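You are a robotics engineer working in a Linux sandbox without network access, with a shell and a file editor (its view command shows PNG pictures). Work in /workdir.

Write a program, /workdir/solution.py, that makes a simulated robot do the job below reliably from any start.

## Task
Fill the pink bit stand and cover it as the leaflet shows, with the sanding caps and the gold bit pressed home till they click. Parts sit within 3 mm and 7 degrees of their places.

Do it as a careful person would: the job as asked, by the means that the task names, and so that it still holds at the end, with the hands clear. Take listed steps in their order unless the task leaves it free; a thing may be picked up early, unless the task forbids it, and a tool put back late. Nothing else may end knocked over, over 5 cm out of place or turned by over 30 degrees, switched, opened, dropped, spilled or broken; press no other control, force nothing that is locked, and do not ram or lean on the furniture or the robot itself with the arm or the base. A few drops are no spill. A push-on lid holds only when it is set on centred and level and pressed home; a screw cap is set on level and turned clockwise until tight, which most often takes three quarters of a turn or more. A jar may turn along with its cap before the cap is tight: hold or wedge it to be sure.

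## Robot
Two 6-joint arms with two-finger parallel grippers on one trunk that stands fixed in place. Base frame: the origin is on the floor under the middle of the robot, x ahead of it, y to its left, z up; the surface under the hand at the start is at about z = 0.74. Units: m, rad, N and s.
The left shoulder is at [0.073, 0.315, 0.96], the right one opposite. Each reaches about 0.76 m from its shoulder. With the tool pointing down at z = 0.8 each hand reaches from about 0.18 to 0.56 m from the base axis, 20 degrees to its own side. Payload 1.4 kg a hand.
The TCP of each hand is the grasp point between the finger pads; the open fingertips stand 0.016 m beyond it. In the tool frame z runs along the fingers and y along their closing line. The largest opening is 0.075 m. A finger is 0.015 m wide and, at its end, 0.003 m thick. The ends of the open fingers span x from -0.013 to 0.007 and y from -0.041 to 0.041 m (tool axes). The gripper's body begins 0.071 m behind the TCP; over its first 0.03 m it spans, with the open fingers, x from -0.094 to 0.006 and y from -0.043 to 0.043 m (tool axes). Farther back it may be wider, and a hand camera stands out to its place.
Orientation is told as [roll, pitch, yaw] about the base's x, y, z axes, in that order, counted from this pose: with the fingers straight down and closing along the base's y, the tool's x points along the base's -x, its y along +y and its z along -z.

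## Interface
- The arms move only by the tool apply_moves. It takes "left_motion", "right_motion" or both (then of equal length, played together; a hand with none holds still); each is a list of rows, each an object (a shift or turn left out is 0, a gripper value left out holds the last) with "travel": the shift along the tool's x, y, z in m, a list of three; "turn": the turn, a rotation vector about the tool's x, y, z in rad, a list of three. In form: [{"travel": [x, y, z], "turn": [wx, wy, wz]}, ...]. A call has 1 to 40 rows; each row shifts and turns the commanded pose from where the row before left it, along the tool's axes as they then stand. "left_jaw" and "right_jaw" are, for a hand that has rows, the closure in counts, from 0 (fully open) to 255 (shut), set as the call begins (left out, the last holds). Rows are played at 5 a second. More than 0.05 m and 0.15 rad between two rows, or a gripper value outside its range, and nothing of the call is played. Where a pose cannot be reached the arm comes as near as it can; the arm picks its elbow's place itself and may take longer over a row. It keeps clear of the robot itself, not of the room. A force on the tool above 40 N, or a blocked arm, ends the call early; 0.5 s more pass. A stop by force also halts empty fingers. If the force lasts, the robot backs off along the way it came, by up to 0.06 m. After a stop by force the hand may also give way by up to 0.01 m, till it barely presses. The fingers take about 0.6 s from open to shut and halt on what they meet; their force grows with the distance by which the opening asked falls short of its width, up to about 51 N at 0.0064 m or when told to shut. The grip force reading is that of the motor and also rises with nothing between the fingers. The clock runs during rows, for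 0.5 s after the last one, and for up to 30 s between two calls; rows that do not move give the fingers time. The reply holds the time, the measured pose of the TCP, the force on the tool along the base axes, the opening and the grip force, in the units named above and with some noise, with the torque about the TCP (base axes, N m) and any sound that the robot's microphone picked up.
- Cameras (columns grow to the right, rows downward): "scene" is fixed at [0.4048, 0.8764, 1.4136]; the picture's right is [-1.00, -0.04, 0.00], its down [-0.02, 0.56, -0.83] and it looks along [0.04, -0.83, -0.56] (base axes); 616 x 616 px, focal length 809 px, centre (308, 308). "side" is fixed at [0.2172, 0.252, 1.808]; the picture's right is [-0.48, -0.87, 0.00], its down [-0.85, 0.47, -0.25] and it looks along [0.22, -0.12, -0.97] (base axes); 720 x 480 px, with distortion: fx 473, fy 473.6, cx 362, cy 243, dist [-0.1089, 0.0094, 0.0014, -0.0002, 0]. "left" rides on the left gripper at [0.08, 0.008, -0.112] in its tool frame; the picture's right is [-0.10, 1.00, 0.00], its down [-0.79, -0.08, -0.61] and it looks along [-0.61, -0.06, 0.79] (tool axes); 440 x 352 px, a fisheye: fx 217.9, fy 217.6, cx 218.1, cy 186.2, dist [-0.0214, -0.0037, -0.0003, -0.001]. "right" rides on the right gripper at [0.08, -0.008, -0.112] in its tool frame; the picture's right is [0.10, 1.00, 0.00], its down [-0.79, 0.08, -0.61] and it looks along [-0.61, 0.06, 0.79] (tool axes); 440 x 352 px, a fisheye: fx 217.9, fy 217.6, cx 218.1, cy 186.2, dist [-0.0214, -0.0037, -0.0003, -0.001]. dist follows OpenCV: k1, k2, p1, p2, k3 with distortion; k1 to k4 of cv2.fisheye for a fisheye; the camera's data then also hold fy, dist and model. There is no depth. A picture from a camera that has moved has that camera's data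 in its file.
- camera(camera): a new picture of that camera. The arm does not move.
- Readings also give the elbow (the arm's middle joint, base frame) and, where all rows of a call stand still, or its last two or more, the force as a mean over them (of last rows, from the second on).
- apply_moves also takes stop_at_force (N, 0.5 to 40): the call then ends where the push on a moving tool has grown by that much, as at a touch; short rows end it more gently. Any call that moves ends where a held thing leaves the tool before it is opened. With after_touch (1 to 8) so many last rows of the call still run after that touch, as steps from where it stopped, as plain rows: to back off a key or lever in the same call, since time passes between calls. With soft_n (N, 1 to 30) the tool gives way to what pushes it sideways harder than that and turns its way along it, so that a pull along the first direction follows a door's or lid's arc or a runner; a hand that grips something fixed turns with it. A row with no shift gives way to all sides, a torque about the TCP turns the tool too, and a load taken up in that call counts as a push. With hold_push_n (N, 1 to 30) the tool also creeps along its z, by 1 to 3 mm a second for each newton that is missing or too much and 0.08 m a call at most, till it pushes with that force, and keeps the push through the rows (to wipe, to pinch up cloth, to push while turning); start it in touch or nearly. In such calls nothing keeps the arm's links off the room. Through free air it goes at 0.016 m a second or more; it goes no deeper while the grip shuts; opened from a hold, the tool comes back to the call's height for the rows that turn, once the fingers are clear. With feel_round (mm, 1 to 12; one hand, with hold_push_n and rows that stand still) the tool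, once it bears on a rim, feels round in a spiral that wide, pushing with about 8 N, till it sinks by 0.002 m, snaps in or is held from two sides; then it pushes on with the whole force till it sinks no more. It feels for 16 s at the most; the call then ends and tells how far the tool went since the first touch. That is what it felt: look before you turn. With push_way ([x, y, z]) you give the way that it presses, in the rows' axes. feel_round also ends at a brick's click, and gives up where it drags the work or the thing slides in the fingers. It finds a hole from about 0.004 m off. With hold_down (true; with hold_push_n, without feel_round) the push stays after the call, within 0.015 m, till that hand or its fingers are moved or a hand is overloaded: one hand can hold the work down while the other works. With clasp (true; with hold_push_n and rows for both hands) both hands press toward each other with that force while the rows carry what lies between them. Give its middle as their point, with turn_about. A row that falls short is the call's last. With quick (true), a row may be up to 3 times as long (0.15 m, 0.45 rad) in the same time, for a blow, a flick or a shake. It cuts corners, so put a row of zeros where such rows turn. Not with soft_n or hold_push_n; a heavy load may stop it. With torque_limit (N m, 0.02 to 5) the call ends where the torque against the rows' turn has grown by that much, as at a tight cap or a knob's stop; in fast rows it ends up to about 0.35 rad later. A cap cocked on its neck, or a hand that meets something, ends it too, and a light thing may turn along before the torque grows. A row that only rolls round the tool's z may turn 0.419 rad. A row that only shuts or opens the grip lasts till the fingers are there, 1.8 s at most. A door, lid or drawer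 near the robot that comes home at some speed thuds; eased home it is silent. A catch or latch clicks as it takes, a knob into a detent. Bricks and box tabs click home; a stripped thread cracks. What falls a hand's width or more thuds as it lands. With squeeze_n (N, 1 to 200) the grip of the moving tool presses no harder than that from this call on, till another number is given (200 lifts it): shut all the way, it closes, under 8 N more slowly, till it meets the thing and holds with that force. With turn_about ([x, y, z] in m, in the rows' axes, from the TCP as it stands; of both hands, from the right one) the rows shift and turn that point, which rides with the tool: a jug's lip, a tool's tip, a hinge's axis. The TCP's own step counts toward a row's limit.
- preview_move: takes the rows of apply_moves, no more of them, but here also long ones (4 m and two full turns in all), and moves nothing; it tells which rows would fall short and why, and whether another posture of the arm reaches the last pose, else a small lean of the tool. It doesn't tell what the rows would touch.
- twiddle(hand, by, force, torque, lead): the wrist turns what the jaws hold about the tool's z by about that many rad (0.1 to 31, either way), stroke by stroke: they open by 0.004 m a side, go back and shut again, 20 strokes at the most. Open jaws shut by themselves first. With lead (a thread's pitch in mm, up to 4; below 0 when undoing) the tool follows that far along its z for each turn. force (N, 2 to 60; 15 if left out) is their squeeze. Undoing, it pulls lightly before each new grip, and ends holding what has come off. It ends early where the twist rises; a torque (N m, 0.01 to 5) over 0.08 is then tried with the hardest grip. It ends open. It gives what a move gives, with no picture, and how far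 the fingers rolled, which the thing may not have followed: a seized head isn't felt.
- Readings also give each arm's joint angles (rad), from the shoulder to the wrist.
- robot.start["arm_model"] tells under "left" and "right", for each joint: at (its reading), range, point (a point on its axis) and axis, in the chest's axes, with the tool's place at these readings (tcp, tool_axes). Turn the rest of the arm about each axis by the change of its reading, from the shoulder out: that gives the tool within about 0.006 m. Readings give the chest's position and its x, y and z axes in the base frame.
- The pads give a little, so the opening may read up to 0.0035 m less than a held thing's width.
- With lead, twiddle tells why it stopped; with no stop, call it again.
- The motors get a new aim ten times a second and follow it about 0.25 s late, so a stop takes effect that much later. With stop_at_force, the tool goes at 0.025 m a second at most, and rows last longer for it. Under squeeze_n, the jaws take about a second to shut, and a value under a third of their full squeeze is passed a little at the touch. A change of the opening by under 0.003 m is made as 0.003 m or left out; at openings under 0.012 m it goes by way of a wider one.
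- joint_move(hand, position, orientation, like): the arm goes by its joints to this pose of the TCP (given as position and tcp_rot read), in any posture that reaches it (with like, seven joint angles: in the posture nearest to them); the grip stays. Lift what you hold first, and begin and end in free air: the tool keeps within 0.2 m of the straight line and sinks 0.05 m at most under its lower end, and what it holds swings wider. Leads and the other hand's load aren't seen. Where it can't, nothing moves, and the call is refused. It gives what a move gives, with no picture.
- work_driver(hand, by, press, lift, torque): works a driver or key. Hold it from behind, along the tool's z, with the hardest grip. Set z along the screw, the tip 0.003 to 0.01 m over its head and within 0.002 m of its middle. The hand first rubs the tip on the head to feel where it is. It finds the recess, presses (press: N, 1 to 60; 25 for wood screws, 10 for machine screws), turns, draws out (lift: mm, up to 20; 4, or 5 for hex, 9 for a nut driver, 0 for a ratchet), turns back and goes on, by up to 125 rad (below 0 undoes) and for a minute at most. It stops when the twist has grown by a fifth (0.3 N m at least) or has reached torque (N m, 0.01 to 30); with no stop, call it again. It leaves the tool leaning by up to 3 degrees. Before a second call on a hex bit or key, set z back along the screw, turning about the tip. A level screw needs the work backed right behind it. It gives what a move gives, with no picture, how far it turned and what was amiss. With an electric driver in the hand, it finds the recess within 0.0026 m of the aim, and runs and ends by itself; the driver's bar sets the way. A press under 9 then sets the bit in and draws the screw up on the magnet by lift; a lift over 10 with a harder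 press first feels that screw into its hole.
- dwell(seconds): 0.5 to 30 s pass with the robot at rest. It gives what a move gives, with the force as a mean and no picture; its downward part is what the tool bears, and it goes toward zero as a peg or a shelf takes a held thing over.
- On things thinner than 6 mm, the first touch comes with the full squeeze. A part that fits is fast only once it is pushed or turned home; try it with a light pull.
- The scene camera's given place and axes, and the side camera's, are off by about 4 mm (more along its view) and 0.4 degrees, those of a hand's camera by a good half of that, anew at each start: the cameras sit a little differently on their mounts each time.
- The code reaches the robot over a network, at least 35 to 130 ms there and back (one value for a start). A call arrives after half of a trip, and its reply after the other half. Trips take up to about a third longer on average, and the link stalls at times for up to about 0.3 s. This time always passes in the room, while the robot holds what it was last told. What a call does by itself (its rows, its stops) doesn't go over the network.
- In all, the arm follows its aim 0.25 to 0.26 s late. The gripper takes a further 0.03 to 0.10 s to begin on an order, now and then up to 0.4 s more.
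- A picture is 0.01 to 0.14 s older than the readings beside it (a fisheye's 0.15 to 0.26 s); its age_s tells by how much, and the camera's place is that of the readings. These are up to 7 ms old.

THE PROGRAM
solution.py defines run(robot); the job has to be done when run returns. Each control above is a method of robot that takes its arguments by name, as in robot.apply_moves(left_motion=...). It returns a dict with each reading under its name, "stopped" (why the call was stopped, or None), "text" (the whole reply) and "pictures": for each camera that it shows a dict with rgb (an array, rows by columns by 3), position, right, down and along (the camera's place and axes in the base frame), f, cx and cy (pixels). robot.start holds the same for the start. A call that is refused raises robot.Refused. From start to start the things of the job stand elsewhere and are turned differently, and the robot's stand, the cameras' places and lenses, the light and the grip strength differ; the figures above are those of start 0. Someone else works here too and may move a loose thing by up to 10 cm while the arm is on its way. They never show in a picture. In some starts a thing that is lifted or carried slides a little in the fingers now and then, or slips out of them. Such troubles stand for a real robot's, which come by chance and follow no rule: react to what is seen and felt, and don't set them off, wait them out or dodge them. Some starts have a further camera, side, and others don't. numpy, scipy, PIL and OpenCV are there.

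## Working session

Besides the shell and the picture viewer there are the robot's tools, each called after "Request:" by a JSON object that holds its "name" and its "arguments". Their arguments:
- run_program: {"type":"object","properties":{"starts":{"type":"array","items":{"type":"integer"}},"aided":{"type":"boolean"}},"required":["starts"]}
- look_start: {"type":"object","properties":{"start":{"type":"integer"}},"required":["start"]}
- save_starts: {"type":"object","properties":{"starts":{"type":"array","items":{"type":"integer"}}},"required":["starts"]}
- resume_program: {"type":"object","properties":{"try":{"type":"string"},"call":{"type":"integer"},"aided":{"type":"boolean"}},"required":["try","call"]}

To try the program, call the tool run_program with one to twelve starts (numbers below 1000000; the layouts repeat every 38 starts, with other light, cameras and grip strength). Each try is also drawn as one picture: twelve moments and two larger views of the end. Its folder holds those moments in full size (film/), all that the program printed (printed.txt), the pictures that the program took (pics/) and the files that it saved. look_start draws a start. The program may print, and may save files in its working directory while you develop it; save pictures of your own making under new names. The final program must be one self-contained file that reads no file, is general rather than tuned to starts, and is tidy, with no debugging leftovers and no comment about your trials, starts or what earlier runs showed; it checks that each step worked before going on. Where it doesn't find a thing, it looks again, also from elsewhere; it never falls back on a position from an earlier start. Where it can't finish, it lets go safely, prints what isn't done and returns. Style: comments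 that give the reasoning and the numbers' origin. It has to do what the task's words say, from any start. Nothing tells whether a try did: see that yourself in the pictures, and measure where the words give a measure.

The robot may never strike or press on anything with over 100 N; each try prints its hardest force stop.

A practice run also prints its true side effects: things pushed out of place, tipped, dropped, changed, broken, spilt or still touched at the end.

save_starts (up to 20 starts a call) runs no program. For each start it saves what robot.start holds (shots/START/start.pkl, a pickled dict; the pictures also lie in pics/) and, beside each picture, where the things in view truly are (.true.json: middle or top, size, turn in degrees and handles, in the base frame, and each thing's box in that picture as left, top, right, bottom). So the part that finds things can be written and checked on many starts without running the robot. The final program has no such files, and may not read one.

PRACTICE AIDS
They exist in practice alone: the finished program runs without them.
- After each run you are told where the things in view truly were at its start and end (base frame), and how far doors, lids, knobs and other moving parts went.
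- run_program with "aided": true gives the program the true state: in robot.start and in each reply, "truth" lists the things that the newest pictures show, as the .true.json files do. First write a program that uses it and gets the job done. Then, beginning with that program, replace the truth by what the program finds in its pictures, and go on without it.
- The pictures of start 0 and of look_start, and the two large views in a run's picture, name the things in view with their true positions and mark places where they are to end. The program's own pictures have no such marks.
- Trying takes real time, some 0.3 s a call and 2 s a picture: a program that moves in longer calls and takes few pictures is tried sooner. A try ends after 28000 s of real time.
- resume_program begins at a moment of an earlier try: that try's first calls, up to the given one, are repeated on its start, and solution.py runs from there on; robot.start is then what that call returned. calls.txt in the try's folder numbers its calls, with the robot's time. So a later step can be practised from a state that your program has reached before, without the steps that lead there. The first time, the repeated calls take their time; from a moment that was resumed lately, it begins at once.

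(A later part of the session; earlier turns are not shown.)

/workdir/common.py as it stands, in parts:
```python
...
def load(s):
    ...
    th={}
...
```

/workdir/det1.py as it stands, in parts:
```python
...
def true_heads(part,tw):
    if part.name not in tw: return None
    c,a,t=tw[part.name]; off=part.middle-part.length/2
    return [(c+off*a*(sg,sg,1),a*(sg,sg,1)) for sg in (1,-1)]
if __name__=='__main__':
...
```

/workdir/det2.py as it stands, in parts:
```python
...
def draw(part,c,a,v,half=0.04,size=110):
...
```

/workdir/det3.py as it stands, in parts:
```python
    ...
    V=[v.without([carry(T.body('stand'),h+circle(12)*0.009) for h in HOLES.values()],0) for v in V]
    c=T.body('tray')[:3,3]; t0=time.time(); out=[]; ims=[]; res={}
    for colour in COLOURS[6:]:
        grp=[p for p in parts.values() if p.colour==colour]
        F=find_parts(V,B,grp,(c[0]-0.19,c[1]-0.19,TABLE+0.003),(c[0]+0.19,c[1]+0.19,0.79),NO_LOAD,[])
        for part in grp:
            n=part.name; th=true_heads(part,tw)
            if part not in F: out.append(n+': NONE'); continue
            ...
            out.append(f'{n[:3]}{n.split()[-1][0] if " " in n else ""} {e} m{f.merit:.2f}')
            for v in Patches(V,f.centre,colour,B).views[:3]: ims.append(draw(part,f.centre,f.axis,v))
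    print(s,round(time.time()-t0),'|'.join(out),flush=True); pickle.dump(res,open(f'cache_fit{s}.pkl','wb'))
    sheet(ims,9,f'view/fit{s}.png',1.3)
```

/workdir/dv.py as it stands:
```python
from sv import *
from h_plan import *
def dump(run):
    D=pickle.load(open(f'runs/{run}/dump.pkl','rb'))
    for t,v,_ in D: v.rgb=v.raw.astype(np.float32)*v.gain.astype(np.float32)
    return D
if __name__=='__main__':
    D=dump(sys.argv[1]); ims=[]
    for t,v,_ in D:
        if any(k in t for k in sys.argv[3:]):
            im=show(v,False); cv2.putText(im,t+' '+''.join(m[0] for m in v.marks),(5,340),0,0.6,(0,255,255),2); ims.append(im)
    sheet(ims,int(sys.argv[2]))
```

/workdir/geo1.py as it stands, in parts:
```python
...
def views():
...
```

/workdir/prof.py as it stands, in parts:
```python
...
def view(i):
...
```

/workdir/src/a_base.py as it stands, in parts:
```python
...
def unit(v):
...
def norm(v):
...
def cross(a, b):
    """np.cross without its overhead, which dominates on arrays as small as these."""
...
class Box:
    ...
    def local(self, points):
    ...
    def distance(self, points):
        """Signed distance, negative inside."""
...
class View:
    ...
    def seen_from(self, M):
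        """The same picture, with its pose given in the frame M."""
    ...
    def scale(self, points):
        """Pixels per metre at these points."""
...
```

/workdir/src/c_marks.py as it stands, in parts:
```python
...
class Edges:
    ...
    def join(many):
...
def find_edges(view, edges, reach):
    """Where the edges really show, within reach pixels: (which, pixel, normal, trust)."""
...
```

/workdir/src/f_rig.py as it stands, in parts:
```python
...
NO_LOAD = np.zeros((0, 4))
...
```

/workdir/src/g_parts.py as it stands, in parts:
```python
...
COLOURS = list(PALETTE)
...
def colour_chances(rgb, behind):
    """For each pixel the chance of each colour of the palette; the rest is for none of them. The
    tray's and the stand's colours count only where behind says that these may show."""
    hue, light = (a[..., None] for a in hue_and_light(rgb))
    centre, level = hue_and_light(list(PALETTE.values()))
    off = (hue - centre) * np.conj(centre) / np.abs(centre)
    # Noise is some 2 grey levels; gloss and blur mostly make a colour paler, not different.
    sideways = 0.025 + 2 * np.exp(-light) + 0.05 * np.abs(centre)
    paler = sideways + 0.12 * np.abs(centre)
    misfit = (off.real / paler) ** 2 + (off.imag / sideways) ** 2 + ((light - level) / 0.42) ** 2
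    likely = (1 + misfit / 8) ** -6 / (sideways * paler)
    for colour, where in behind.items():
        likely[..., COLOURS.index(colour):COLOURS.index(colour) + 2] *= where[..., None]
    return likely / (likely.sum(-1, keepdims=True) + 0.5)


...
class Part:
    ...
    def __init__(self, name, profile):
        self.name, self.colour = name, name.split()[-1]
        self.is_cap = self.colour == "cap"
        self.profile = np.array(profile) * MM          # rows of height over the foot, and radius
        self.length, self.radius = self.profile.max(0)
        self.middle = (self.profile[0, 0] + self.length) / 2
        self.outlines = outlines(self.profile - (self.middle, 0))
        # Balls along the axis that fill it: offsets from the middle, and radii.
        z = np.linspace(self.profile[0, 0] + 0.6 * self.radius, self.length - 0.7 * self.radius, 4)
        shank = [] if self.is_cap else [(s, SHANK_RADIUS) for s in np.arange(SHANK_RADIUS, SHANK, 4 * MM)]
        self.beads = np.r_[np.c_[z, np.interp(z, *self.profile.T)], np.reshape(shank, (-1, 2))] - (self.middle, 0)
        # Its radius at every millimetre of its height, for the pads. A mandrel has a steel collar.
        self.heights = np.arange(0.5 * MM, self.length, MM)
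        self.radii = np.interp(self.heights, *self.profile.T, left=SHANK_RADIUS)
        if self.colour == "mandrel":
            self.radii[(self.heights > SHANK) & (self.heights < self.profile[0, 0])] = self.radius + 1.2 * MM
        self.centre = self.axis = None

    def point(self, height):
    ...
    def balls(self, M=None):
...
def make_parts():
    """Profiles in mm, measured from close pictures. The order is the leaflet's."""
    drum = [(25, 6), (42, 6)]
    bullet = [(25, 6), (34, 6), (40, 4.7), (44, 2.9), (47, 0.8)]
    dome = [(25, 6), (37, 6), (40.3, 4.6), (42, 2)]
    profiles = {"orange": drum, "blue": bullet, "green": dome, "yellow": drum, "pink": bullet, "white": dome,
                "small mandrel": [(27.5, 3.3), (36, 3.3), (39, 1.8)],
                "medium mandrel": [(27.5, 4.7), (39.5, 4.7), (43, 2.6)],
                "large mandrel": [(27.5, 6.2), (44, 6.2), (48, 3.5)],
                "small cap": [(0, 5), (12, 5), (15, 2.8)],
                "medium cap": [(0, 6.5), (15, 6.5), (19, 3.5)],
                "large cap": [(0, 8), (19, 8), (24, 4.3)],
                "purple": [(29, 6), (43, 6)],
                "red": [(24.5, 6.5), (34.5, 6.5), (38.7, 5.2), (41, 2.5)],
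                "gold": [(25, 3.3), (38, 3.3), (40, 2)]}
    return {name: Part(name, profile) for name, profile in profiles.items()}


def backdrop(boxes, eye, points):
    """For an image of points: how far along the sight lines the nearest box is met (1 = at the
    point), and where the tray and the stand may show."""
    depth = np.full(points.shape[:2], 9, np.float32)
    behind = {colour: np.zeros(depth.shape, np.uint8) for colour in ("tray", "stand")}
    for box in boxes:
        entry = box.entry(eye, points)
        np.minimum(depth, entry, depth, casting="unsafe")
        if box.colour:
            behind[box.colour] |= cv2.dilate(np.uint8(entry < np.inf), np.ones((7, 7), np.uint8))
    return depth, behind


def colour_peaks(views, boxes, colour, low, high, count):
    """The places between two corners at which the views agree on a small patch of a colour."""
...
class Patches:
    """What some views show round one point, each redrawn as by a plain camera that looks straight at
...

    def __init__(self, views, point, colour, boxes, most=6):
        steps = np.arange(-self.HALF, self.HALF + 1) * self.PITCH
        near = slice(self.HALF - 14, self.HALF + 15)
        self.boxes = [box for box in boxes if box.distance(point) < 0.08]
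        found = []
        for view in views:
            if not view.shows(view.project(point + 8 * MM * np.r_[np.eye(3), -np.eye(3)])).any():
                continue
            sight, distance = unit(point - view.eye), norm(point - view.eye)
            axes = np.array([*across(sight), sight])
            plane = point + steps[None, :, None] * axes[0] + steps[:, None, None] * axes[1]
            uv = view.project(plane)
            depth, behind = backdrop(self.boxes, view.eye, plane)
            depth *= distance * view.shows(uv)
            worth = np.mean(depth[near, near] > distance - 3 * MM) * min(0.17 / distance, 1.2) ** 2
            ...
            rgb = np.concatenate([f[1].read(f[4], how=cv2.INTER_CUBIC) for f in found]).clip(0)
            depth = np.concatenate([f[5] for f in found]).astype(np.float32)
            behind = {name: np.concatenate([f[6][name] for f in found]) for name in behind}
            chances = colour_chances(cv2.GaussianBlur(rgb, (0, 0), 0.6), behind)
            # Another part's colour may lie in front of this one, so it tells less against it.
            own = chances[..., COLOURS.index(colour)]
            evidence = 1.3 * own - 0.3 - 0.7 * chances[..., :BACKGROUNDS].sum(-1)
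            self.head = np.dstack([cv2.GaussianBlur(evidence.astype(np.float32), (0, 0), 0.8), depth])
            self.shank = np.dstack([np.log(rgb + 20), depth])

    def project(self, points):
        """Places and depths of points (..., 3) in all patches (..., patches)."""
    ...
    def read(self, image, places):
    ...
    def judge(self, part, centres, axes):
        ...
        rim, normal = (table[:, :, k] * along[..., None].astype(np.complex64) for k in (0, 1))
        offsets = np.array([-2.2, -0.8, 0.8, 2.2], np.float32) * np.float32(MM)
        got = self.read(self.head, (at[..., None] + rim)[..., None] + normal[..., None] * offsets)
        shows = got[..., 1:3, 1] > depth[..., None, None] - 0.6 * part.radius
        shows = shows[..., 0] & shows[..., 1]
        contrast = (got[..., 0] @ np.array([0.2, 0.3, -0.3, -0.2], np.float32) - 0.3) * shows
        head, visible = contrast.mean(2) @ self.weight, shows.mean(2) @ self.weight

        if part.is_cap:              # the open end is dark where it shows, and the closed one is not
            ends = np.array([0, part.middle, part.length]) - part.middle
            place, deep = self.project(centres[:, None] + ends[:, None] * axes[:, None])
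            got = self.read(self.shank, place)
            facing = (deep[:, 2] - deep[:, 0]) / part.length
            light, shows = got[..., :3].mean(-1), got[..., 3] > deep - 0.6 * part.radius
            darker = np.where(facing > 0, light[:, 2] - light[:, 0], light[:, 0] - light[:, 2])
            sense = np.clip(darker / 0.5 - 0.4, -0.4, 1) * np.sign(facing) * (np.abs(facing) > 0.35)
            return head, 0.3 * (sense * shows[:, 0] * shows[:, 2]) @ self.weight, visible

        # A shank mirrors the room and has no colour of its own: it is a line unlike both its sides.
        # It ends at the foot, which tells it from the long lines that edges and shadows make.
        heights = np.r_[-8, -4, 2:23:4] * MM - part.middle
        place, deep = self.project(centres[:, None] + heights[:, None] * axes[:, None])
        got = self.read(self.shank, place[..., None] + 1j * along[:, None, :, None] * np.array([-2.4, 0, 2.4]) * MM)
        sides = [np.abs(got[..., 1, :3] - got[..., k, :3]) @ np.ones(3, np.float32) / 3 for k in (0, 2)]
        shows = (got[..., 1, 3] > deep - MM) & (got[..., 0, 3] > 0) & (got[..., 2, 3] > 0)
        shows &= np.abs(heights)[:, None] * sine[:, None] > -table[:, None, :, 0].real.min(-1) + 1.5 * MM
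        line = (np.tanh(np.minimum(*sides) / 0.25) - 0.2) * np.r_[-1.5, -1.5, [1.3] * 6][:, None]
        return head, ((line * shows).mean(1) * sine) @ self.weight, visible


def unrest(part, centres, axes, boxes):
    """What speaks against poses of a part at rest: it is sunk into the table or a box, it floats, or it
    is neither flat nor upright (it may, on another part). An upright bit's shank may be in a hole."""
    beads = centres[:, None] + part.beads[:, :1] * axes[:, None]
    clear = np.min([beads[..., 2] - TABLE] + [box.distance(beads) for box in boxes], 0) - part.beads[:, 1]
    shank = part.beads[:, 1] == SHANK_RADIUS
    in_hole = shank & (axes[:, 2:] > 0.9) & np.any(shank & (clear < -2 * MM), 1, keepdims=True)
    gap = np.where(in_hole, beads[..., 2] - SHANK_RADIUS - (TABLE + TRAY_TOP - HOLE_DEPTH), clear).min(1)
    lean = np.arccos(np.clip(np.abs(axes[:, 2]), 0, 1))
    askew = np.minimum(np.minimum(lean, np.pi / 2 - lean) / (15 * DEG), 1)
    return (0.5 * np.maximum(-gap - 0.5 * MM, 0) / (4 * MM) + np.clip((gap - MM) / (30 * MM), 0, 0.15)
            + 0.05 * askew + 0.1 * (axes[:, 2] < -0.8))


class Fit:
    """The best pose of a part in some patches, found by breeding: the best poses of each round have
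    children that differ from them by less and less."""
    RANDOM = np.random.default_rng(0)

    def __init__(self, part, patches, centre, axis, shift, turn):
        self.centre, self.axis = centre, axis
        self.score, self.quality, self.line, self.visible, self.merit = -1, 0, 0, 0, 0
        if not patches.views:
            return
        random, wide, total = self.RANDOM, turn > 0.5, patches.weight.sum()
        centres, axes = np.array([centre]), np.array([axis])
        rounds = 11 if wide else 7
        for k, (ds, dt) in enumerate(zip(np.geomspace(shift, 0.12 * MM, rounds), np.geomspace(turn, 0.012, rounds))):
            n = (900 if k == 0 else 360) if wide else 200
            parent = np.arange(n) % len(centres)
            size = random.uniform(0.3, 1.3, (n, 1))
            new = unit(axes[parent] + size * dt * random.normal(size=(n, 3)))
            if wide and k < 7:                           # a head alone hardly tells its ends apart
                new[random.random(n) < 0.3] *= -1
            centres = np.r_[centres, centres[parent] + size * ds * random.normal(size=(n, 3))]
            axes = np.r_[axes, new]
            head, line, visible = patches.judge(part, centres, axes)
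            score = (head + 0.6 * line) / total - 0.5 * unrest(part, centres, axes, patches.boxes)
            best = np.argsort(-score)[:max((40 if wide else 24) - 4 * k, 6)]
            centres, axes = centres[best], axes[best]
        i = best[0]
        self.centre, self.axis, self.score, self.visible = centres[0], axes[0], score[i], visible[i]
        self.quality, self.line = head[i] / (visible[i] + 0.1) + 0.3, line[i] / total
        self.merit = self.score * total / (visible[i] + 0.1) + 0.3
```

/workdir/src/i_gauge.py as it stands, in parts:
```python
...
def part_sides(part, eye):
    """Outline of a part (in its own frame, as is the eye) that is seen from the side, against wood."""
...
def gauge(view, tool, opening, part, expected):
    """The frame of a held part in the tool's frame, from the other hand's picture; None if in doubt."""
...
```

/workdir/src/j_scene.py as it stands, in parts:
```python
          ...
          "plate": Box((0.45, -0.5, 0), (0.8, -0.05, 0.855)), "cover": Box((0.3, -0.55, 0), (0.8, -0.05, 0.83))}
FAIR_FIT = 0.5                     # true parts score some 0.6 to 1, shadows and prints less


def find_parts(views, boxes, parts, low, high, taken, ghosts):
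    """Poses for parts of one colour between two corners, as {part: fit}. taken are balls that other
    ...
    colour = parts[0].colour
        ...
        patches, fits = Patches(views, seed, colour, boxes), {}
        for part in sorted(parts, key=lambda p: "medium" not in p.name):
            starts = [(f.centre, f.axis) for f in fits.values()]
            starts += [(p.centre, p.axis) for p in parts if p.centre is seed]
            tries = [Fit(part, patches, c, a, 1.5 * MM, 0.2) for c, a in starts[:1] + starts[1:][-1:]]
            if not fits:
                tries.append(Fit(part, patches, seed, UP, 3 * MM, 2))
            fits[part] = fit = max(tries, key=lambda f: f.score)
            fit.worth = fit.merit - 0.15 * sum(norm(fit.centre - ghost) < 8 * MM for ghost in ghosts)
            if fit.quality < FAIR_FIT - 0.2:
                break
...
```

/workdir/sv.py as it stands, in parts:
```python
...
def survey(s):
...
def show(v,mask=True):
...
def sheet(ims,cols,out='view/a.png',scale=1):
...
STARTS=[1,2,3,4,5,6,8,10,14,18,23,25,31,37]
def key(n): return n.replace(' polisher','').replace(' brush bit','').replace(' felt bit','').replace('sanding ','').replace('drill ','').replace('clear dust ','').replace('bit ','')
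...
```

```bash
cd /workdir; sed -i 's/^FAIR_FIT = 0.5 /FAIR_FIT = 0.3 /' src/j_scene.py; export OMP_NUM_THREADS=1 OPENBLAS_NUM_THREADS=1; python det3.py 1 2 3 4 5 6 8 > o1.txt 2>&1 & python det3.py 10 14 18 23 25 31 37 > o2.txt 2>&1; wait; cat o1.txt o2.txt | python -c "
import sys
for l in sys.stdin:
    a=l.strip().split('|'); print(a[0].split()[0],'|'.join(x for x in a if '**' in x or 'NONE' in x or float(x.split('m')[-1])<0.5))
"; python - <<'E'
import cv2,numpy as np
a=[cv2.imread(f'/workdir/view/fit{s}.png') for s in (23,1)]
cv2.imwrite('/workdir/view/a.png',np.vstack(a))
E
```

```text
1 blu **9.7/175 m0.52|smam **94.4/82 m0.55|smac **4.3/85 m0.46
2 blu **9.7/176 m0.52|pin **9.3/178 m0.47|smam **5.6/61 m0.33|medm **3.0/14 m0.67|larm **2.7/170 m0.69
3 blu **9.5/174 m0.50|pin **8.8/177 m0.44|smam 0.6/2 m0.47|smac **3.4/64 m0.35
4 smam **72.3/95 m0.59|smac **4.0/89 m0.42
5 gol  m0.47|smam **95.6/88 m0.45|smac **2.1/19 m0.47
6 smam 0.5/7 m0.43|smac 2.5/9 m0.49
8 8 8 ora 0.5/4 m0.47|blu **1.6/18 m0.57|smam **142.9/96 m0.72|medm **147.1/161 m0.61|larm **173.9/88 m0.30|smac **1.1/36 m0.51|medc **4.2/0 m0.49|larc  m0.48
10 smam 0.6/1 m0.40|medm **4.0/14 m0.79|smac **2.7/58 m0.37
14 14 9 ora **2.7/164 m0.56|red 1.1/2 m0.45|gol  m0.47|smam **70.9/1 m0.45|medm **93.6/81 m0.37|larm 1.0/8 m0.47|medc 2.1/0 m0.49|larc  m0.45
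18 18 8 ora 0.2/4 m0.48|smam **6.7/62 m0.35|smac **2.6/90 m0.42
23 23 8 ora 0.3/2 m0.47|yel 0.8/0 m0.46|gol  m0.49|smam 0.5/2 m0.44|larm **137.7/93 m0.33|medc 0.4/0 m0.48
25 gre **5.8/28 m0.71|red: NONE|smam 0.7/5 m0.43|smac **4.0/90 m0.41
31 blu **9.6/178 m0.47|yel **1.0/169 m0.65|smam **5.8/72 m0.33
37 37 9 ora **1.0/173 m0.65|gol  m0.47|smam 0.8/4 m0.46|larm **3.1/164 m0.49|smac **1.0/27 m0.47|medc **0.6/78 m0.52
```

View /workdir/view/a.png

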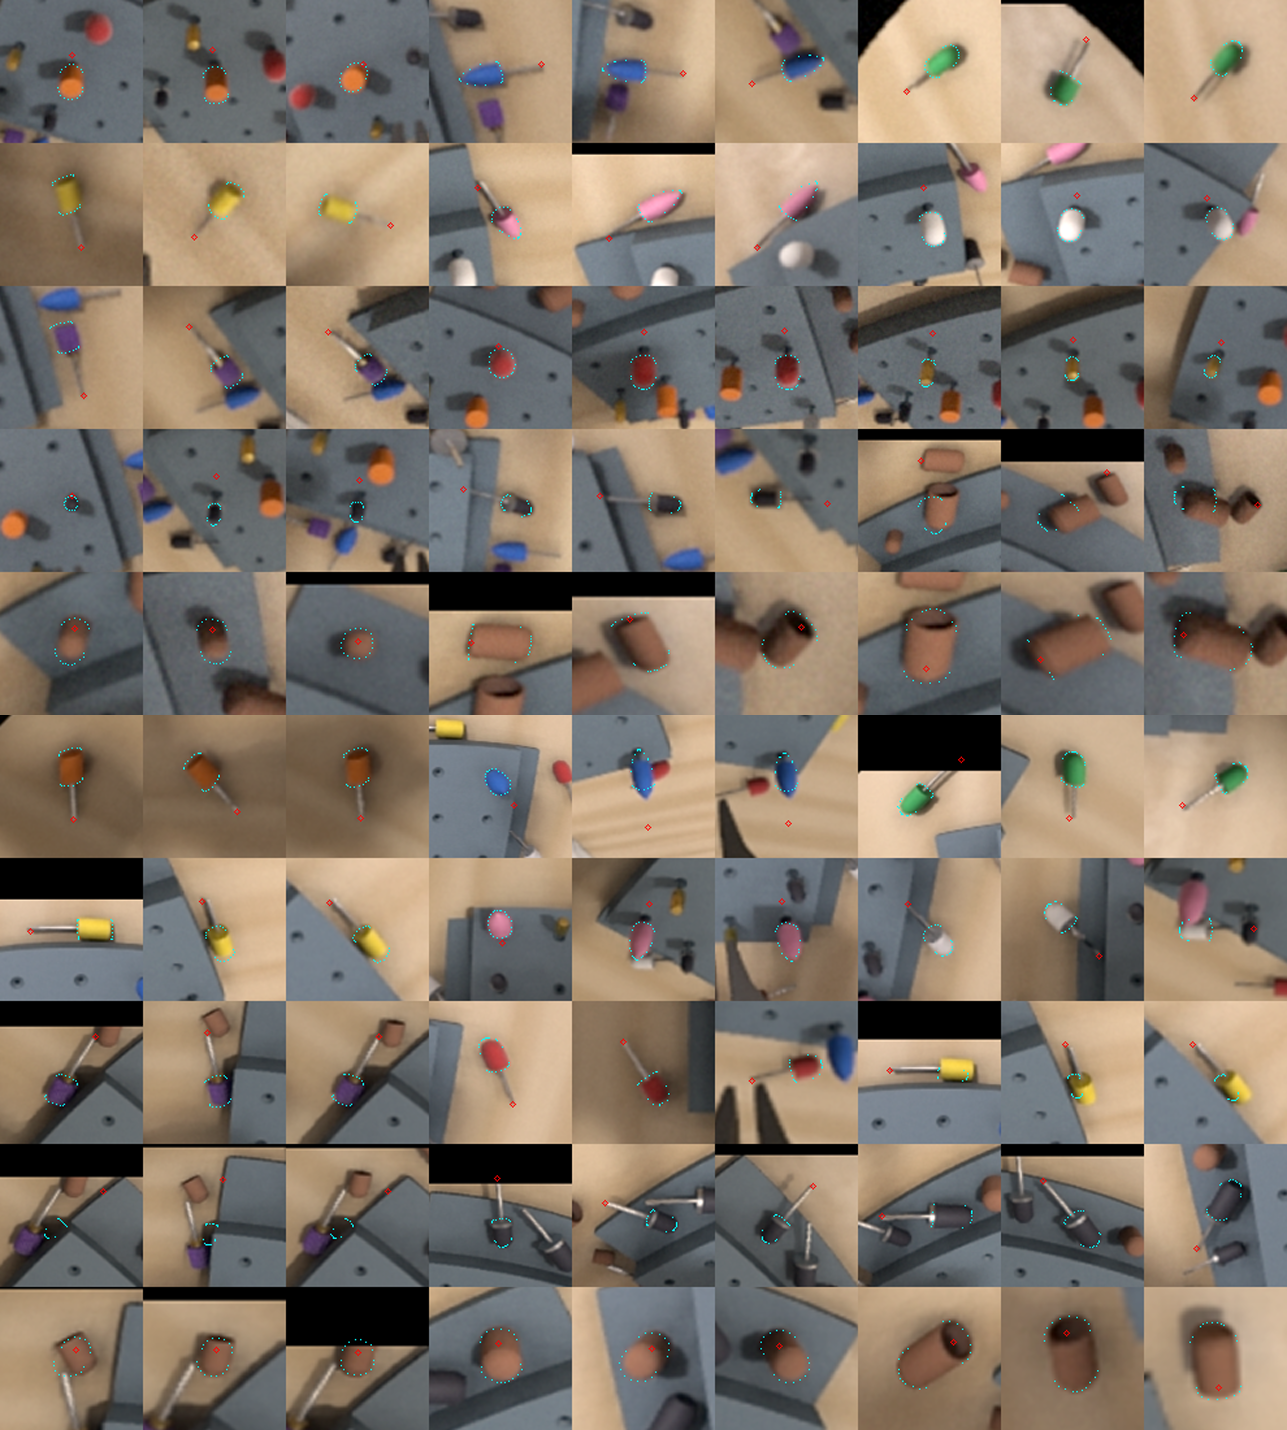

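```bash
cd /workdir; python - <<'E'
p='/workdir/src/g_parts.py'; s=open(p).read()
a=s.index('def unrest'); b=s.index('class Fit')
s=s[:a]+'''def unrest(part, centres, axes, boxes):
    """What speaks against poses of a part at rest: it is sunk into the table or a box, it floats, or it
    is neither flat nor upright (it may, on another part). An upright bit's shank may be in a hole."""
    level = unit(cross(axes, UP + 1e-6 * EX))
    points = centres[:, None] + part.skin @ np.stack([cross(axes, level), level, axes], 1)
    clear = np.min([points[..., 2] - TABLE] + [box.distance(points) for box in boxes], 0)
    shank = ~part.skin[:, :2].any(1)
    in_hole = (axes[:, 2] > 0.9) & np.any(shank & (clear < -2 * MM), 1)
    gap = np.where(in_hole[:, None] & shank, points[..., 2] - (TABLE + TRAY_TOP - HOLE_DEPTH), clear).min(1)
    lean = np.arccos(np.clip(np.abs(axes[:, 2]), 0, 1))
    askew = np.minimum(np.minimum(lean, np.pi / 2 - lean) / (15 * DEG), 1)
    return (np.maximum(-gap - MM, 0) / (20 * MM) + np.clip((gap - MM) / (60 * MM), 0, 0.08) + 0.03 * askew
            + (axes[:, 2] < -0.8) * (0.02 if part.is_cap else 0.1) - 0.06 * in_hole)


'''+s[b:]
s=s.replace("- 0.5 * unrest(","- unrest(")
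s=s.replace("self.merit = self.score * total / (visible[i] + 0.1) + 0.3","self.merit = self.score * total / (0.7 * visible[i] + 0.3 * total + 0.05) + 0.3")
s=s.replace('''        # Its radius at every''','''        # Points on it with which it may rest on something, from the middle.
        rings = [np.c_[r * np.array([(1, 0), (0, 1), (-1, 0), (0, -1)]), [z] * 4] for z, r in self.profile]
        self.skin = np.concatenate(rings + [[(0, 0, z)] for z, _ in shank]) - UP * self.middle
        # Its radius at every''')
s=s.replace("(np.tanh(np.minimum(*sides) / 0.25) - 0.2) * np.r_[-1.5, -1.5, [1.3] * 6][:, None]","(np.tanh(np.minimum(*sides) / 0.2) - np.r_[0, 0, [0.35] * 6][:, None]) * np.r_[-1, -1, [1.3] * 6][:, None]")
a=s.index("        if part.is_cap:              # the open end"); b=s.index("        # A shank mirrors")
s=s[:a]+'''        if part.is_cap:              # the open end has a dark hollow, and the closed one has none
            near = np.where(np.sum(axes[:, None] * (centres[:, None] - self.eyes), -1) > 0, -1, 1)
            end = at + near * part.middle * sine * along
            cosine = np.sqrt(1 - sine * sine)
            spots = 0.5 * part.radius * np.r_[0, np.exp(1j * np.arange(6) * np.pi / 3)]
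            spots = end[..., None] + (spots.real * cosine[..., None] + 1j * spots.imag) * along[..., None]
            wall = (at - near * 0.5 * part.radius * cosine * along)[..., None] + 0.5j * part.radius * along[..., None] * [-1, 0, 1]
            got, body = self.read(self.shank, spots), self.read(self.shank, wall)[..., :3].mean((-1, -2))
            hollow = np.clip((body - np.sort(got[..., :3].mean(-1), -1)[..., 1] - 0.35) / 0.3, -1, 1)
            shows = (got[..., 0, 3] > depth - part.length) * (cosine > 0.4) * (sine > 0.3)
            return head, 0.12 * (-near * hollow * shows) @ self.weight, visible

'''+s[b:]
open(p,'w').write(s)
p='/workdir/src/j_scene.py'; s=open(p).read()
a=s.index("        for part in sorted(parts, key=lambda p: \"medium\""); b=s.index("            fits[part] = fit")
s=s[:a]+'''        for part in sorted(parts, key=lambda p: "medium" not in p.name):
            # Standing on end is so narrow a niche that a wide search may pass it by.
            starts = [(seed, UP)] + [(f.centre, f.axis) for f in fits.values()][:1]
            starts += [(p.centre, p.axis) for p in parts if p.centre is seed]
            tries = [Fit(part, patches, centre, axis, 1.5 * MM, 0.2) for centre, axis in starts]
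            if not fits or part.is_cap:
                tries.append(Fit(part, patches, seed, UP, 3 * MM, 2))
'''+s[b:]
s=s.replace("if fit.quality < FAIR_FIT - 0.2:","if fit.merit < FAIR_FIT - 0.12:")
open(p,'w').write(s)
p='/workdir/det3.py'; s=open(p).read()
s=s.replace("ims=[]; res={}","ims=[]; res={}; taken=NO_LOAD").replace("0.79),NO_LOAD,[])","0.79),taken,[])\n        for p,f in F.items(): p.centre,p.axis=f.centre,f.axis; taken=np.r_[taken,p.balls()+(0,0,0,0.001)]").replace("for colour in COLOURS[6:]:","for colour in COLOURS[6:14]+['cap','mandrel','gold']:")
open(p,'w').write(s)
E
cat > d3.sh <<'E'
export OMP_NUM_THREADS=1 OPENBLAS_NUM_THREADS=1; python det3.py 1 2 3 4 5 6 8 > o1.txt 2>&1 & python det3.py 10 14 18 23 25 31 37 > o2.txt 2>&1; wait; cat o1.txt o2.txt | python -c "
import sys
for l in sys.stdin:
    a=l.strip().split('|'); print(a[0].split()[:2],'|'.join(x for x in a if '**' in x or 'NONE' in x or float(x.split('m')[-1])<0.42))
"
E
bash d3.sh
```

```text
['1', '11'] 
['2', '11'] medm **3.6/14 m0.62|larm **2.8/175 m0.64
['3', '11'] smac **4.6/81 m0.48
['4', '11'] 
['5', '11'] smac **1.0/23 m0.42
['6', '10'] larm **3.0/13 m0.69
['8', '12'] smac **0.8/28 m0.42
['10', '11'] smac **5.4/87 m0.46|medm **4.0/15 m0.71
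['14', '12'] 14 12 ora **3.2/161 m0.53|red 1.3/1 m0.38
['18', '11'] smam **88.9/91 m0.48
['23', '10'] yel 1.1/1 m0.39|larm **148.9/90 m0.14
['25', '11'] gre **5.8/28 m0.70|whi **2.5/143 m0.51|red: NONE
['31', '11'] yel **1.3/166 m0.59
['37', '13'] medc **1.0/79 m0.44|larm **2.1/156 m0.40
```

```bash
cd /workdir; python - <<'E'
p='/workdir/det1.py'; s=open(p).read()
s=s.replace("return [(c+off*a*(sg,sg,1),a*(sg,sg,1)) for sg in (1,-1)]","return [(c+off*a*(sg,sg,1)*k,a*(sg,sg,1)*k) for sg in (1,-1) for k in (1,-1)]")
open(p,'w').write(s)
p='/workdir/det3.py'; s=open(p).read()
s=s.replace("            for v in Patches(V,f.centre,colour,B).views[:3]: ims.append(draw(part,f.centre,f.axis,v))","""            if '**' in e or (part.is_cap and s in (2,3,10,37)):
              for v in (Patches(V,f.centre,colour,B).views*4)[:4]:
                im=draw(part,f.centre,f.axis,v); cv2.putText(im,f'{s} {n[:7]} {e[:2]}',(2,105),0,0.35,(0,255,255)); ims.append(im)""").replace("sheet(ims,9,f'view/fit{s}.png',1.3)","pickle.dump(ims,open(f'view/fit{s}.pkl','wb'))")
open(p,'w').write(s)
E
cat >> d3.sh <<'E'
python -c "
from sv import *
sheet(sum([pickle.load(open(f'view/fit{s}.pkl','rb')) for s in STARTS],[]),12,scale=1.25)"
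E
bash d3.sh
```

```text
['1', '13'] 
['2', '15'] medm **3.6/14 m0.62|larm **2.8/175 m0.64
['3', '13'] smac **4.6/81 m0.48
['4', '13'] 
['5', '14'] smac **1.0/23 m0.42
['6', '12'] larm **3.0/13 m0.69
['8', '13'] smac **0.8/28 m0.42
['10', '14'] smac **5.4/87 m0.46|medm **4.0/15 m0.71
['14', '15'] 14 15 ora **3.2/161 m0.53|red 1.3/1 m0.38
['18', '13'] smam **81.4/89 m0.48
['23', '13'] yel 1.0/1 m0.39|larm **148.9/90 m0.14
['25', '12'] gre **5.8/28 m0.70|whi **2.5/143 m0.51|red: NONE
['31', '14'] yel **1.3/166 m0.59
['37', '15'] medc **1.0/79 m0.44|larm **1.2/152 m0.40
```

View /workdir/view/a.png

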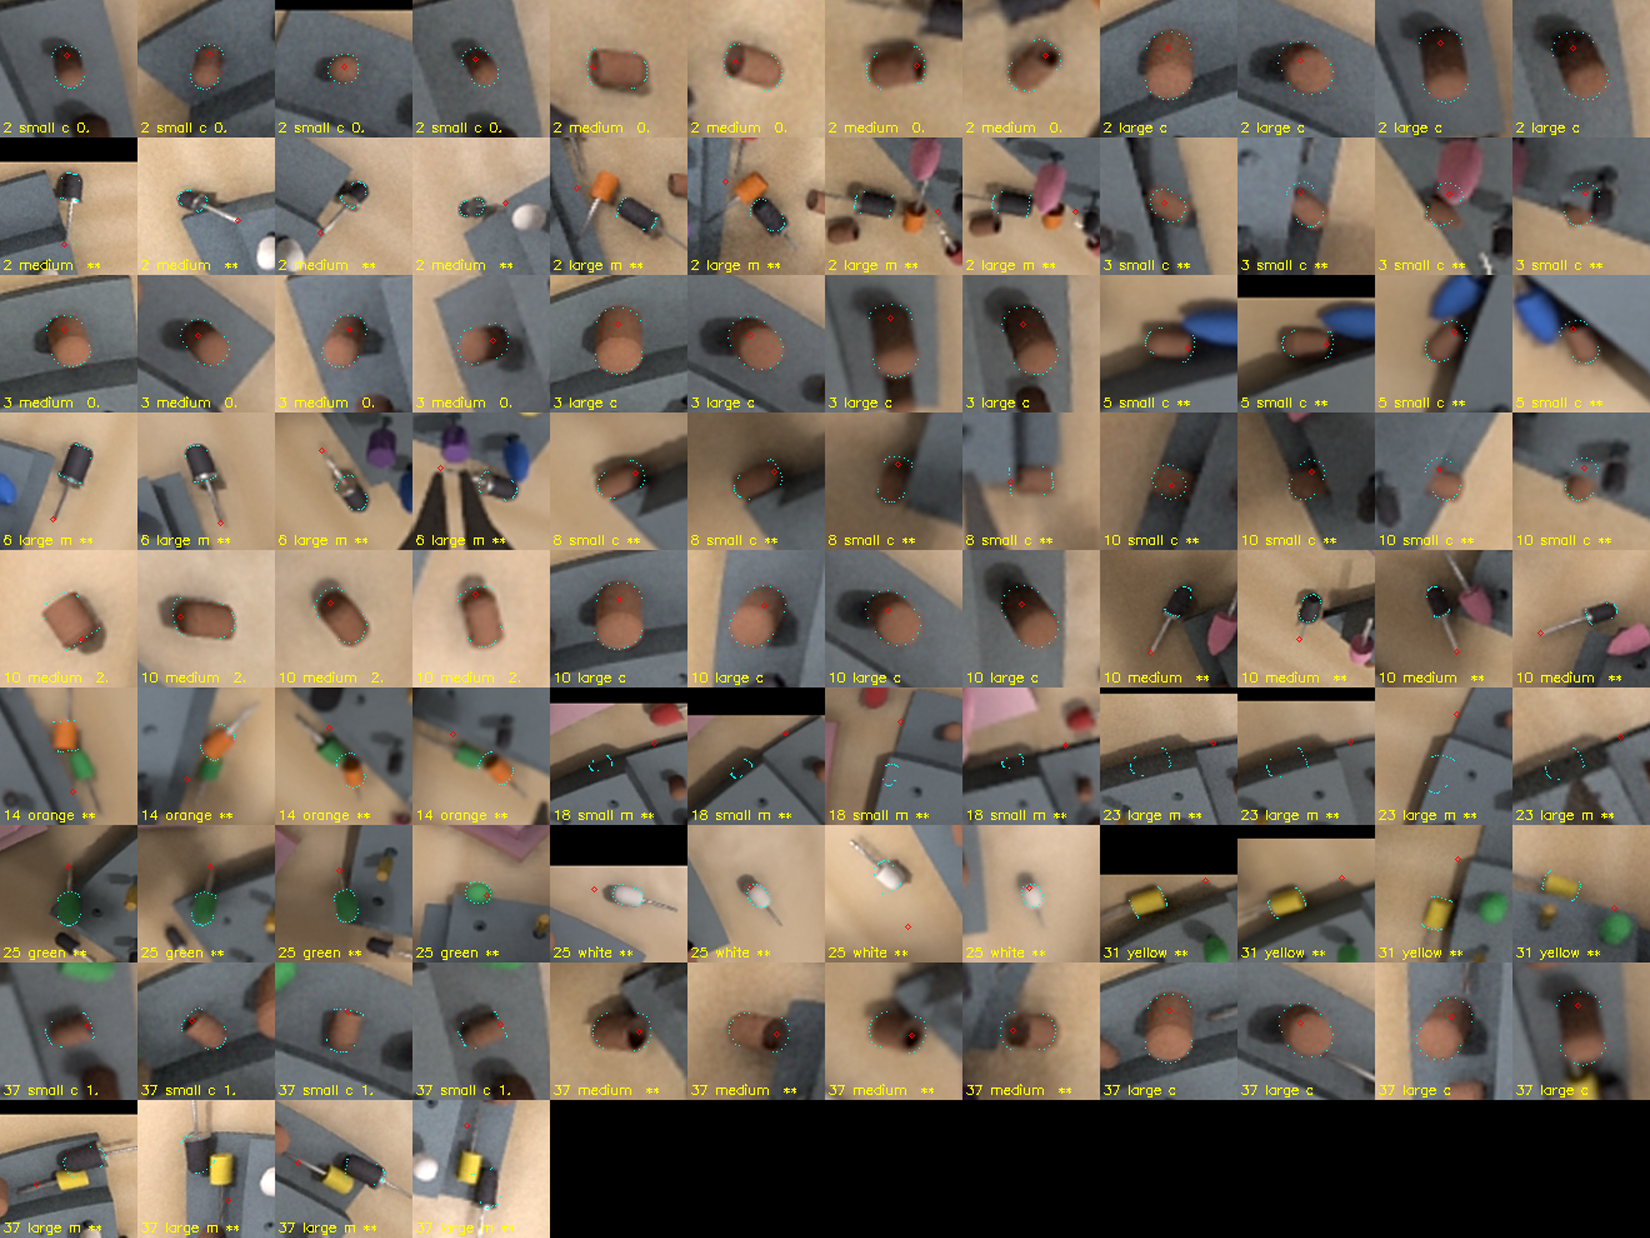

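```bash
cd /workdir; python - <<'E'
from sv import *
for s in (2,3,5,37):
    V,truth,T=survey(s)
    print(s,[(key(n)[:9],t['size'],t['foot_top_z'],t['tilt']) for n,t in truth.items() if 'cap' in n or (s==5 and 'mand' in n)])
E
cat > ga2.py <<'E'
from dv import *
from i_gauge import *
parts=make_parts()
for run in ['018_start2','018_start4','018_start5','018_start3']:
    for t,v,tr in dump(run):
        if t.startswith('station') and 'after' not in t:
            part=parts[t[8:]]; h=OTHER[v.camera]; o=v.openings[h]+0.001; v.free[:]=0; v.free[2:-2,2:-2]=1
            M,ag,seen,L=gauge(v,v.poses[h],o,part,v.M); L=L.seen_from(M); e=part_sides(part,L.eye); ok,uv,n,_=find_edges(L,e,3)
            r=np.sum((uv-L.project(e.point[ok]))*n,1)/L.scale(e.point[ok])/MM; side=e.group[ok]==0; z=e.point[ok][:,2]
            print(t,o-0.001,[round(np.mean([r[side&m&(e.outward[ok]@e.outward[0]*k>0)].mean() for k in (1,-1)]),2) for m in (z<0.024,z>0.028) if (m&side).sum()>3])
E
python ga2.py 2>/dev/null
```

```text
2 [('small cap', [0.01, 0.01, 0.015], [0.746, 0.761], 0), ('medium ca', [0.013, 0.013, 0.019], [0.74, 0.753], 90)]
3 [('small cap', [0.01, 0.01, 0.015], [0.745, 0.757], 90), ('medium ca', [0.013, 0.013, 0.019], [0.746, 0.765], 0)]
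5 [('small man', [0.009, 0.009, 0.039], [0.746, 0.785], 0), ('medium ma', [0.012, 0.012, 0.043], [0.746, 0.789], 0), ('large man', [0.015, 0.015, 0.048], [0.737, 0.758], 93), ('small cap', [0.01, 0.01, 0.015], [0.739, 0.751], 90), ('medium ca', [0.013, 0.013, 0.019], [0.746, 0.765], 0)]
37 [('small cap', [0.01, 0.01, 0.015], [0.745, 0.757], 90), ('medium ca', [0.013, 0.013, 0.019], [0.739, 0.758], 115)]
station small mandrel 0.0063 [np.float64(-0.1)]
station small cap 0.008999999999999998 [np.float64(-0.04)]
station large mandrel 0.012299999999999998 [np.float64(-0.06), np.float64(0.36)]
station large cap 0.015199999999999998 [np.float64(-0.15)]
station medium mandrel 0.009499999999999998 [np.float64(-0.08), np.float64(0.19)]
station medium cap 0.0121 [np.float64(-0.19)]
station green 0.010599999999999998 [np.float64(-0.06)]
```

```bash
cd /workdir; python - <<'E'
p='/workdir/src/g_parts.py'; s=open(p).read()
s=s.replace('[(0, 5), (12, 5), (15, 2.8)]','[(0, 4.8), (13, 4.8), (14.6, 3.3)]').replace('[(0, 6.5), (15, 6.5), (19, 3.5)]','[(0, 6.3), (16.7, 6.3), (19, 4.2)]').replace('[(0, 8), (19, 8), (24, 4.3)]','[(0, 7.8), (21, 7.8), (24, 5.3)]')
s=s.replace("def __init__(self, views, point, colour, boxes, most=6):","def __init__(self, views, point, colour, boxes, balls, most=6):")
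s=s.replace("        found = []\n        for view in views:\n            if not view.shows","        self.balls = balls[norm(balls[:, :3] - point) < 0.05]\n        found = []\n        for view in views:\n            if not view.shows")
s=s.replace('''def unrest(part, centres, axes, boxes):
    """What speaks against poses of a part at rest: it is sunk into the table or a box, it floats, or it
    is neither flat nor upright (it may, on another part). An upright bit's shank may be in a hole."""''','''def unrest(part, centres, axes, boxes, balls):
    """What speaks against poses of a part at rest: it is sunk into the table, a box or another part,
    it floats, or it is neither flat nor upright. An upright bit's shank may be in a hole."""''')
s=s.replace('''    return (np.maximum(-gap - MM, 0) / (20 * MM) +''','''    beads = centres[:, None] + part.beads[:, :1] * axes[:, None]
    overlap = part.beads[:, 1:] + balls[:, 3] - norm(beads[:, :, None] - balls[:, :3])
    return (np.maximum(-gap - MM, 0) / (20 * MM) + np.clip(overlap.max((1, 2), initial=0) / (25 * MM) - 0.03, 0, 0.2)
            +''').replace("unrest(part, centres, axes, patches.boxes)","unrest(part, centres, axes, patches.boxes, patches.balls)")
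s=s.replace('''            if wide and k < 7:  ''','''            if wide and k == 0:
                new[::2] = unit(new[::2] * (1, 1, 0.05))
            if wide and k < 7:  ''')
open(p,'w').write(s)
p='/workdir/src/j_scene.py'; s=open(p).read()
a=s.index("def find_parts")
s=s[:a]+'''def best_pose(part, patches, seed, starts):
    """Fit a part from a wide search and from some likely poses; then try it the other way round."""
    tries = [Fit(part, patches, centre, axis, 1.5 * MM, 0.2) for centre, axis in starts]
    if seed is not None:
        tries.append(Fit(part, patches, seed, UP, 3 * MM, 2))
    best = max(tries, key=lambda fit: fit.score)
    flipped = Fit(part, patches, best.centre, -best.axis, 1.5 * MM, 0.25)
    return max(best, flipped, key=lambda fit: fit.score)


def find_parts(views, boxes, parts, low, high, taken, ghosts):
    """Poses for parts of one colour between two corners, as {part: fit}. taken are balls that other
    parts fill; ghosts are places where the fingers found nothing."""
    colour = parts[0].colour
    seeds = [p.centre for p in parts if p.centre is not None]
    peaks = colour_peaks(views, boxes, colour, low, high, 9 if colour == "mandrel" else len(parts) + 2)
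    for score, peak in peaks:
        if score > 0.3 * peaks[0][0] and all(norm(peak - seed) > 7 * MM for seed in seeds):
            seeds.append(peak)
    places = []
    for seed in seeds:
        patches, fits = Patches(views, seed, colour, boxes, taken), {}
        for part in sorted(parts, key=lambda p: "medium" not in p.name):
            # Standing on end is so narrow a niche that a wide search may pass it by.
            starts = [(seed, UP)] + [(f.centre, f.axis) for f in fits.values()][:1]
            starts += [(p.centre, p.axis) for p in parts if p.centre is seed]
            fits[part] = fit = best_pose(part, patches, seed if part.is_cap or not fits else None, starts)
            fit.merit -= 0.12 * sum(norm(fit.centre - ghost) < 8 * MM for ghost in ghosts)
            if fit.merit < FAIR_FIT - 0.12:
                break
        places.append(fits)
    kept = []
    for fits in sorted(places, key=lambda fits: -max(f.merit for f in fits.values())):
        best = max(fits.values(), key=lambda f: f.merit)
        if best.merit > FAIR_FIT and np.all(norm(taken[:, :3] - best.centre) > taken[:, 3] + 2 * MM):
            kept.append(fits)
            taken = np.r_[taken, [np.r_[best.centre, 6 * MM]]]
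    merit = np.array([[fits[p].merit if p in fits else 0 for fits in kept] for p in parts]).reshape(len(parts), -1)
    merit[merit < FAIR_FIT - 0.05] = 0
    return {parts[i]: kept[j][parts[i]] for i, j in zip(*linear_sum_assignment(-merit)) if merit[i, j] > 0}
'''
open(p,'w').write(s)
p='/workdir/det3.py'; s=open(p).read()
s=s.replace("for colour in COLOURS[6:14]+['cap','mandrel','gold']:","for k,colour in enumerate((COLOURS[6:14]+['cap','mandrel','gold'])*2):")
s=s.replace("        F=find_parts(","        taken=np.concatenate([NO_LOAD]+[p.balls() for p in parts.values() if p.centre is not None and p not in grp])\n        F=find_parts(").replace("; taken=np.r_[taken,p.balls()+(0,0,0,0.001)]","").replace("        for part in grp:\n","        for part in grp if k>10 else []:\n")
s=s.replace("colour,B).views","colour,B,NO_LOAD).views").replace(" or (part.is_cap and s in (2,3,10,37))","")
open(p,'w').write(s)
E
bash d3.sh
```

```text
['1', '21'] 
['2', '31'] medc **0.8/15 m0.49|medm **3.5/14 m0.62
['3', '33'] smac **4.6/82 m0.47
['4', '21'] 
['5', '22'] smac **1.3/22 m0.41
['6', '30'] larm **3.1/13 m0.69
['8', '38'] smac **1.1/28 m0.43
['10', '24'] smac **5.2/87 m0.47|medm **4.0/14 m0.71
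['14', '29'] 14 29 ora **2.9/161 m0.52|gre **2.3/163 m0.48|red 0.7/2 m0.39
['18', '32'] whi **2.5/161 m0.52|smam **86.7/89 m0.57
['23', '22'] large mandrel: NONE
['25', '23'] gre **5.8/28 m0.70|red: NONE
['31', '31'] yel **1.2/166 m0.59
['37', '35'] medc **1.3/78 m0.42
```

View /workdir/view/a.png

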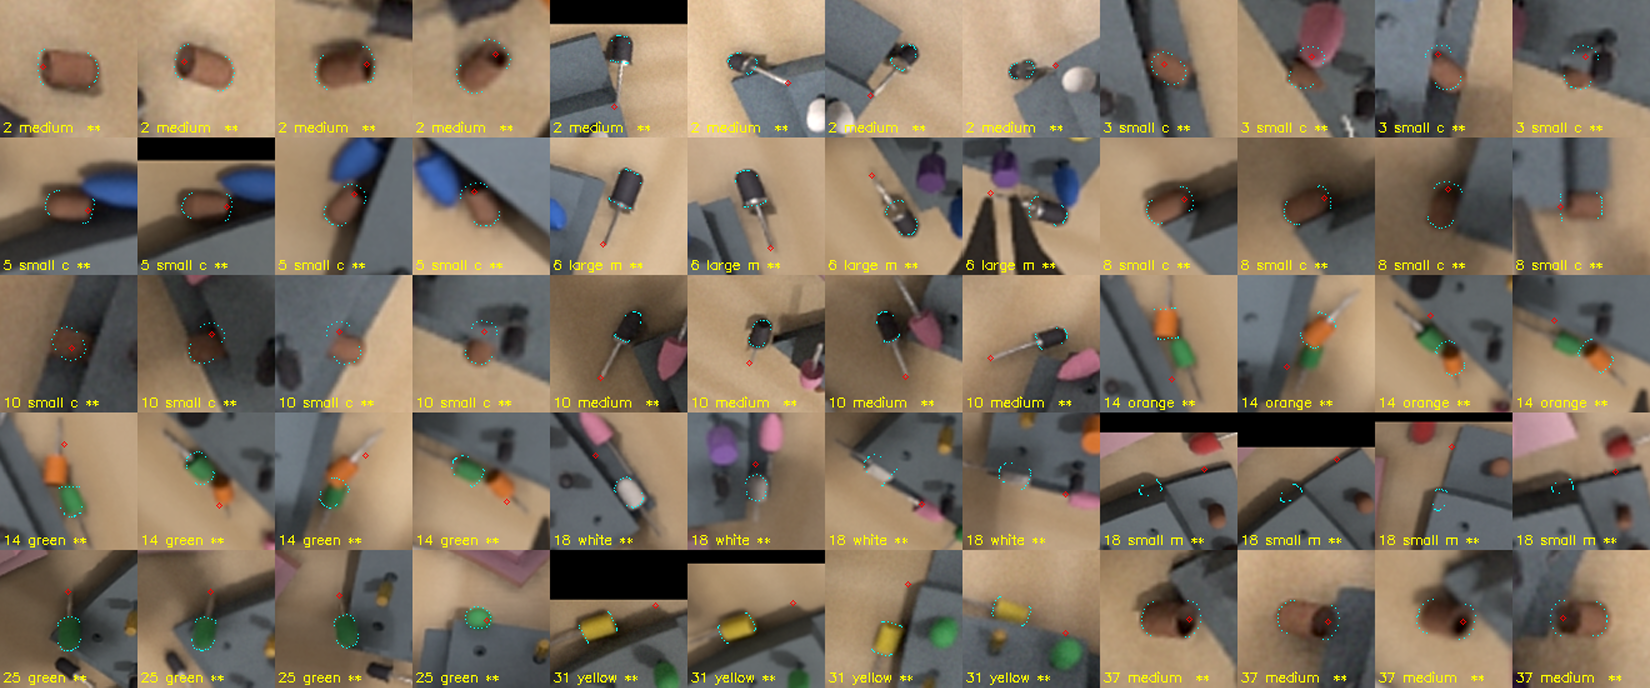

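```bash
cd /workdir; python - <<'E'
p='/workdir/src/g_parts.py'; s=open(p).read()
s=s.replace('''    """For each pixel the chance of each colour of the palette; the rest is for none of them. The
    tray's and the stand's colours count only where behind says that these may show."""''','''    """For each pixel the chance of each colour of the palette; the rest is for none of them. The
    tray's and the stand's colours count only where behind says that these may show, and shade is
    far likelier on a wall."""''')
s=s.replace('''    for colour, where in behind.items():
        likely[..., COLOURS.index(colour):COLOURS.index(colour) + 2] *= where[..., None]
''','''    for colour in ("tray", "stand"):
        likely[..., COLOURS.index(colour)] *= behind[colour]
        likely[..., COLOURS.index("shaded " + colour)] *= behind[colour] * (1 + 5 * behind["wall"])
''')
s=s.replace('''point), and where the tray and the stand may show."""''','''point), and where the tray, the stand and an upright wall of theirs may show."""''')
s=s.replace('''    for box in boxes:
        entry = box.entry(eye, points)
        np.minimum(depth, entry, depth, casting="unsafe")
        if box.colour:
            behind[box.colour] |= cv2.dilate(np.uint8(entry < np.inf), np.ones((7, 7), np.uint8))
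''','''    wall = np.zeros(depth.shape, np.uint8)
    for box in boxes:
        entry = box.entry(eye, points)
        nearer = entry < depth
        depth[nearer] = entry[nearer]
        wall[nearer] = box.local(eye + depth[nearer, None] * (points[nearer] - eye))[:, 2] < box.high[2] - 0.2 * MM
        if box.colour:
            behind[box.colour] |= cv2.dilate(np.uint8(entry < np.inf), np.ones((7, 7), np.uint8))
    behind["wall"] = cv2.dilate(wall, np.ones((3, 3), np.uint8))
''')
s=s.replace("self.shank = np.dstack([np.log(rgb + 20), depth])","self.shank, self.wall = np.dstack([np.log(rgb + 20), depth]), behind[\"wall\"].astype(np.float32)")
s=s.replace('''        shows &= np.abs(heights)[:, None]''','''        darker = got[..., 1, 1] < np.minimum(got[..., 0, 1], got[..., 2, 1])
        shows &= ~(darker & (self.read(self.wall, place)[..., 0] > 0.5))       # a low wall is a dark line, too
        shows &= np.abs(heights)[:, None]''')
s=s.replace('''            close = [box''','''            XX''')
open(p,'w').write(s)
p='/workdir/det3.py'; s=open(p).read()
s=s.replace("(COLOURS[6:14]+['cap','mandrel','gold'])*2","COLOURS[6:14]+['cap','mandrel','gold']").replace(" if k>10 else []","")
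open(p,'w').write(s)
E
bash d3.sh
```

```text
['1', '18'] 
['2', '19'] medc **0.9/15 m0.49|medm **3.6/14 m0.63
['3', '21'] smac **4.8/82 m0.47
['4', '20'] 
['5', '20'] smac **1.3/23 m0.44
['6', '19'] larm **3.0/13 m0.69
['8', '17'] smac **1.1/34 m0.43
['10', '23'] smac **5.2/87 m0.46|medm **4.1/15 m0.71
['14', '21'] 14 21 ora **3.1/161 m0.53|gre **2.4/164 m0.46|red 0.9/1 m0.39
['18', '21'] whi **2.7/170 m0.53
['23', '19'] yel 1.0/1 m0.39|larm **84.7/85 m0.26
['25', '21'] gre **5.9/27 m0.70|red: NONE
['31', '19'] yel **1.2/166 m0.60
['37', '19'] 37 19 ora **2.0/173 m0.59|red **4.6/3 m0.35|medc **1.4/79 m0.43
```

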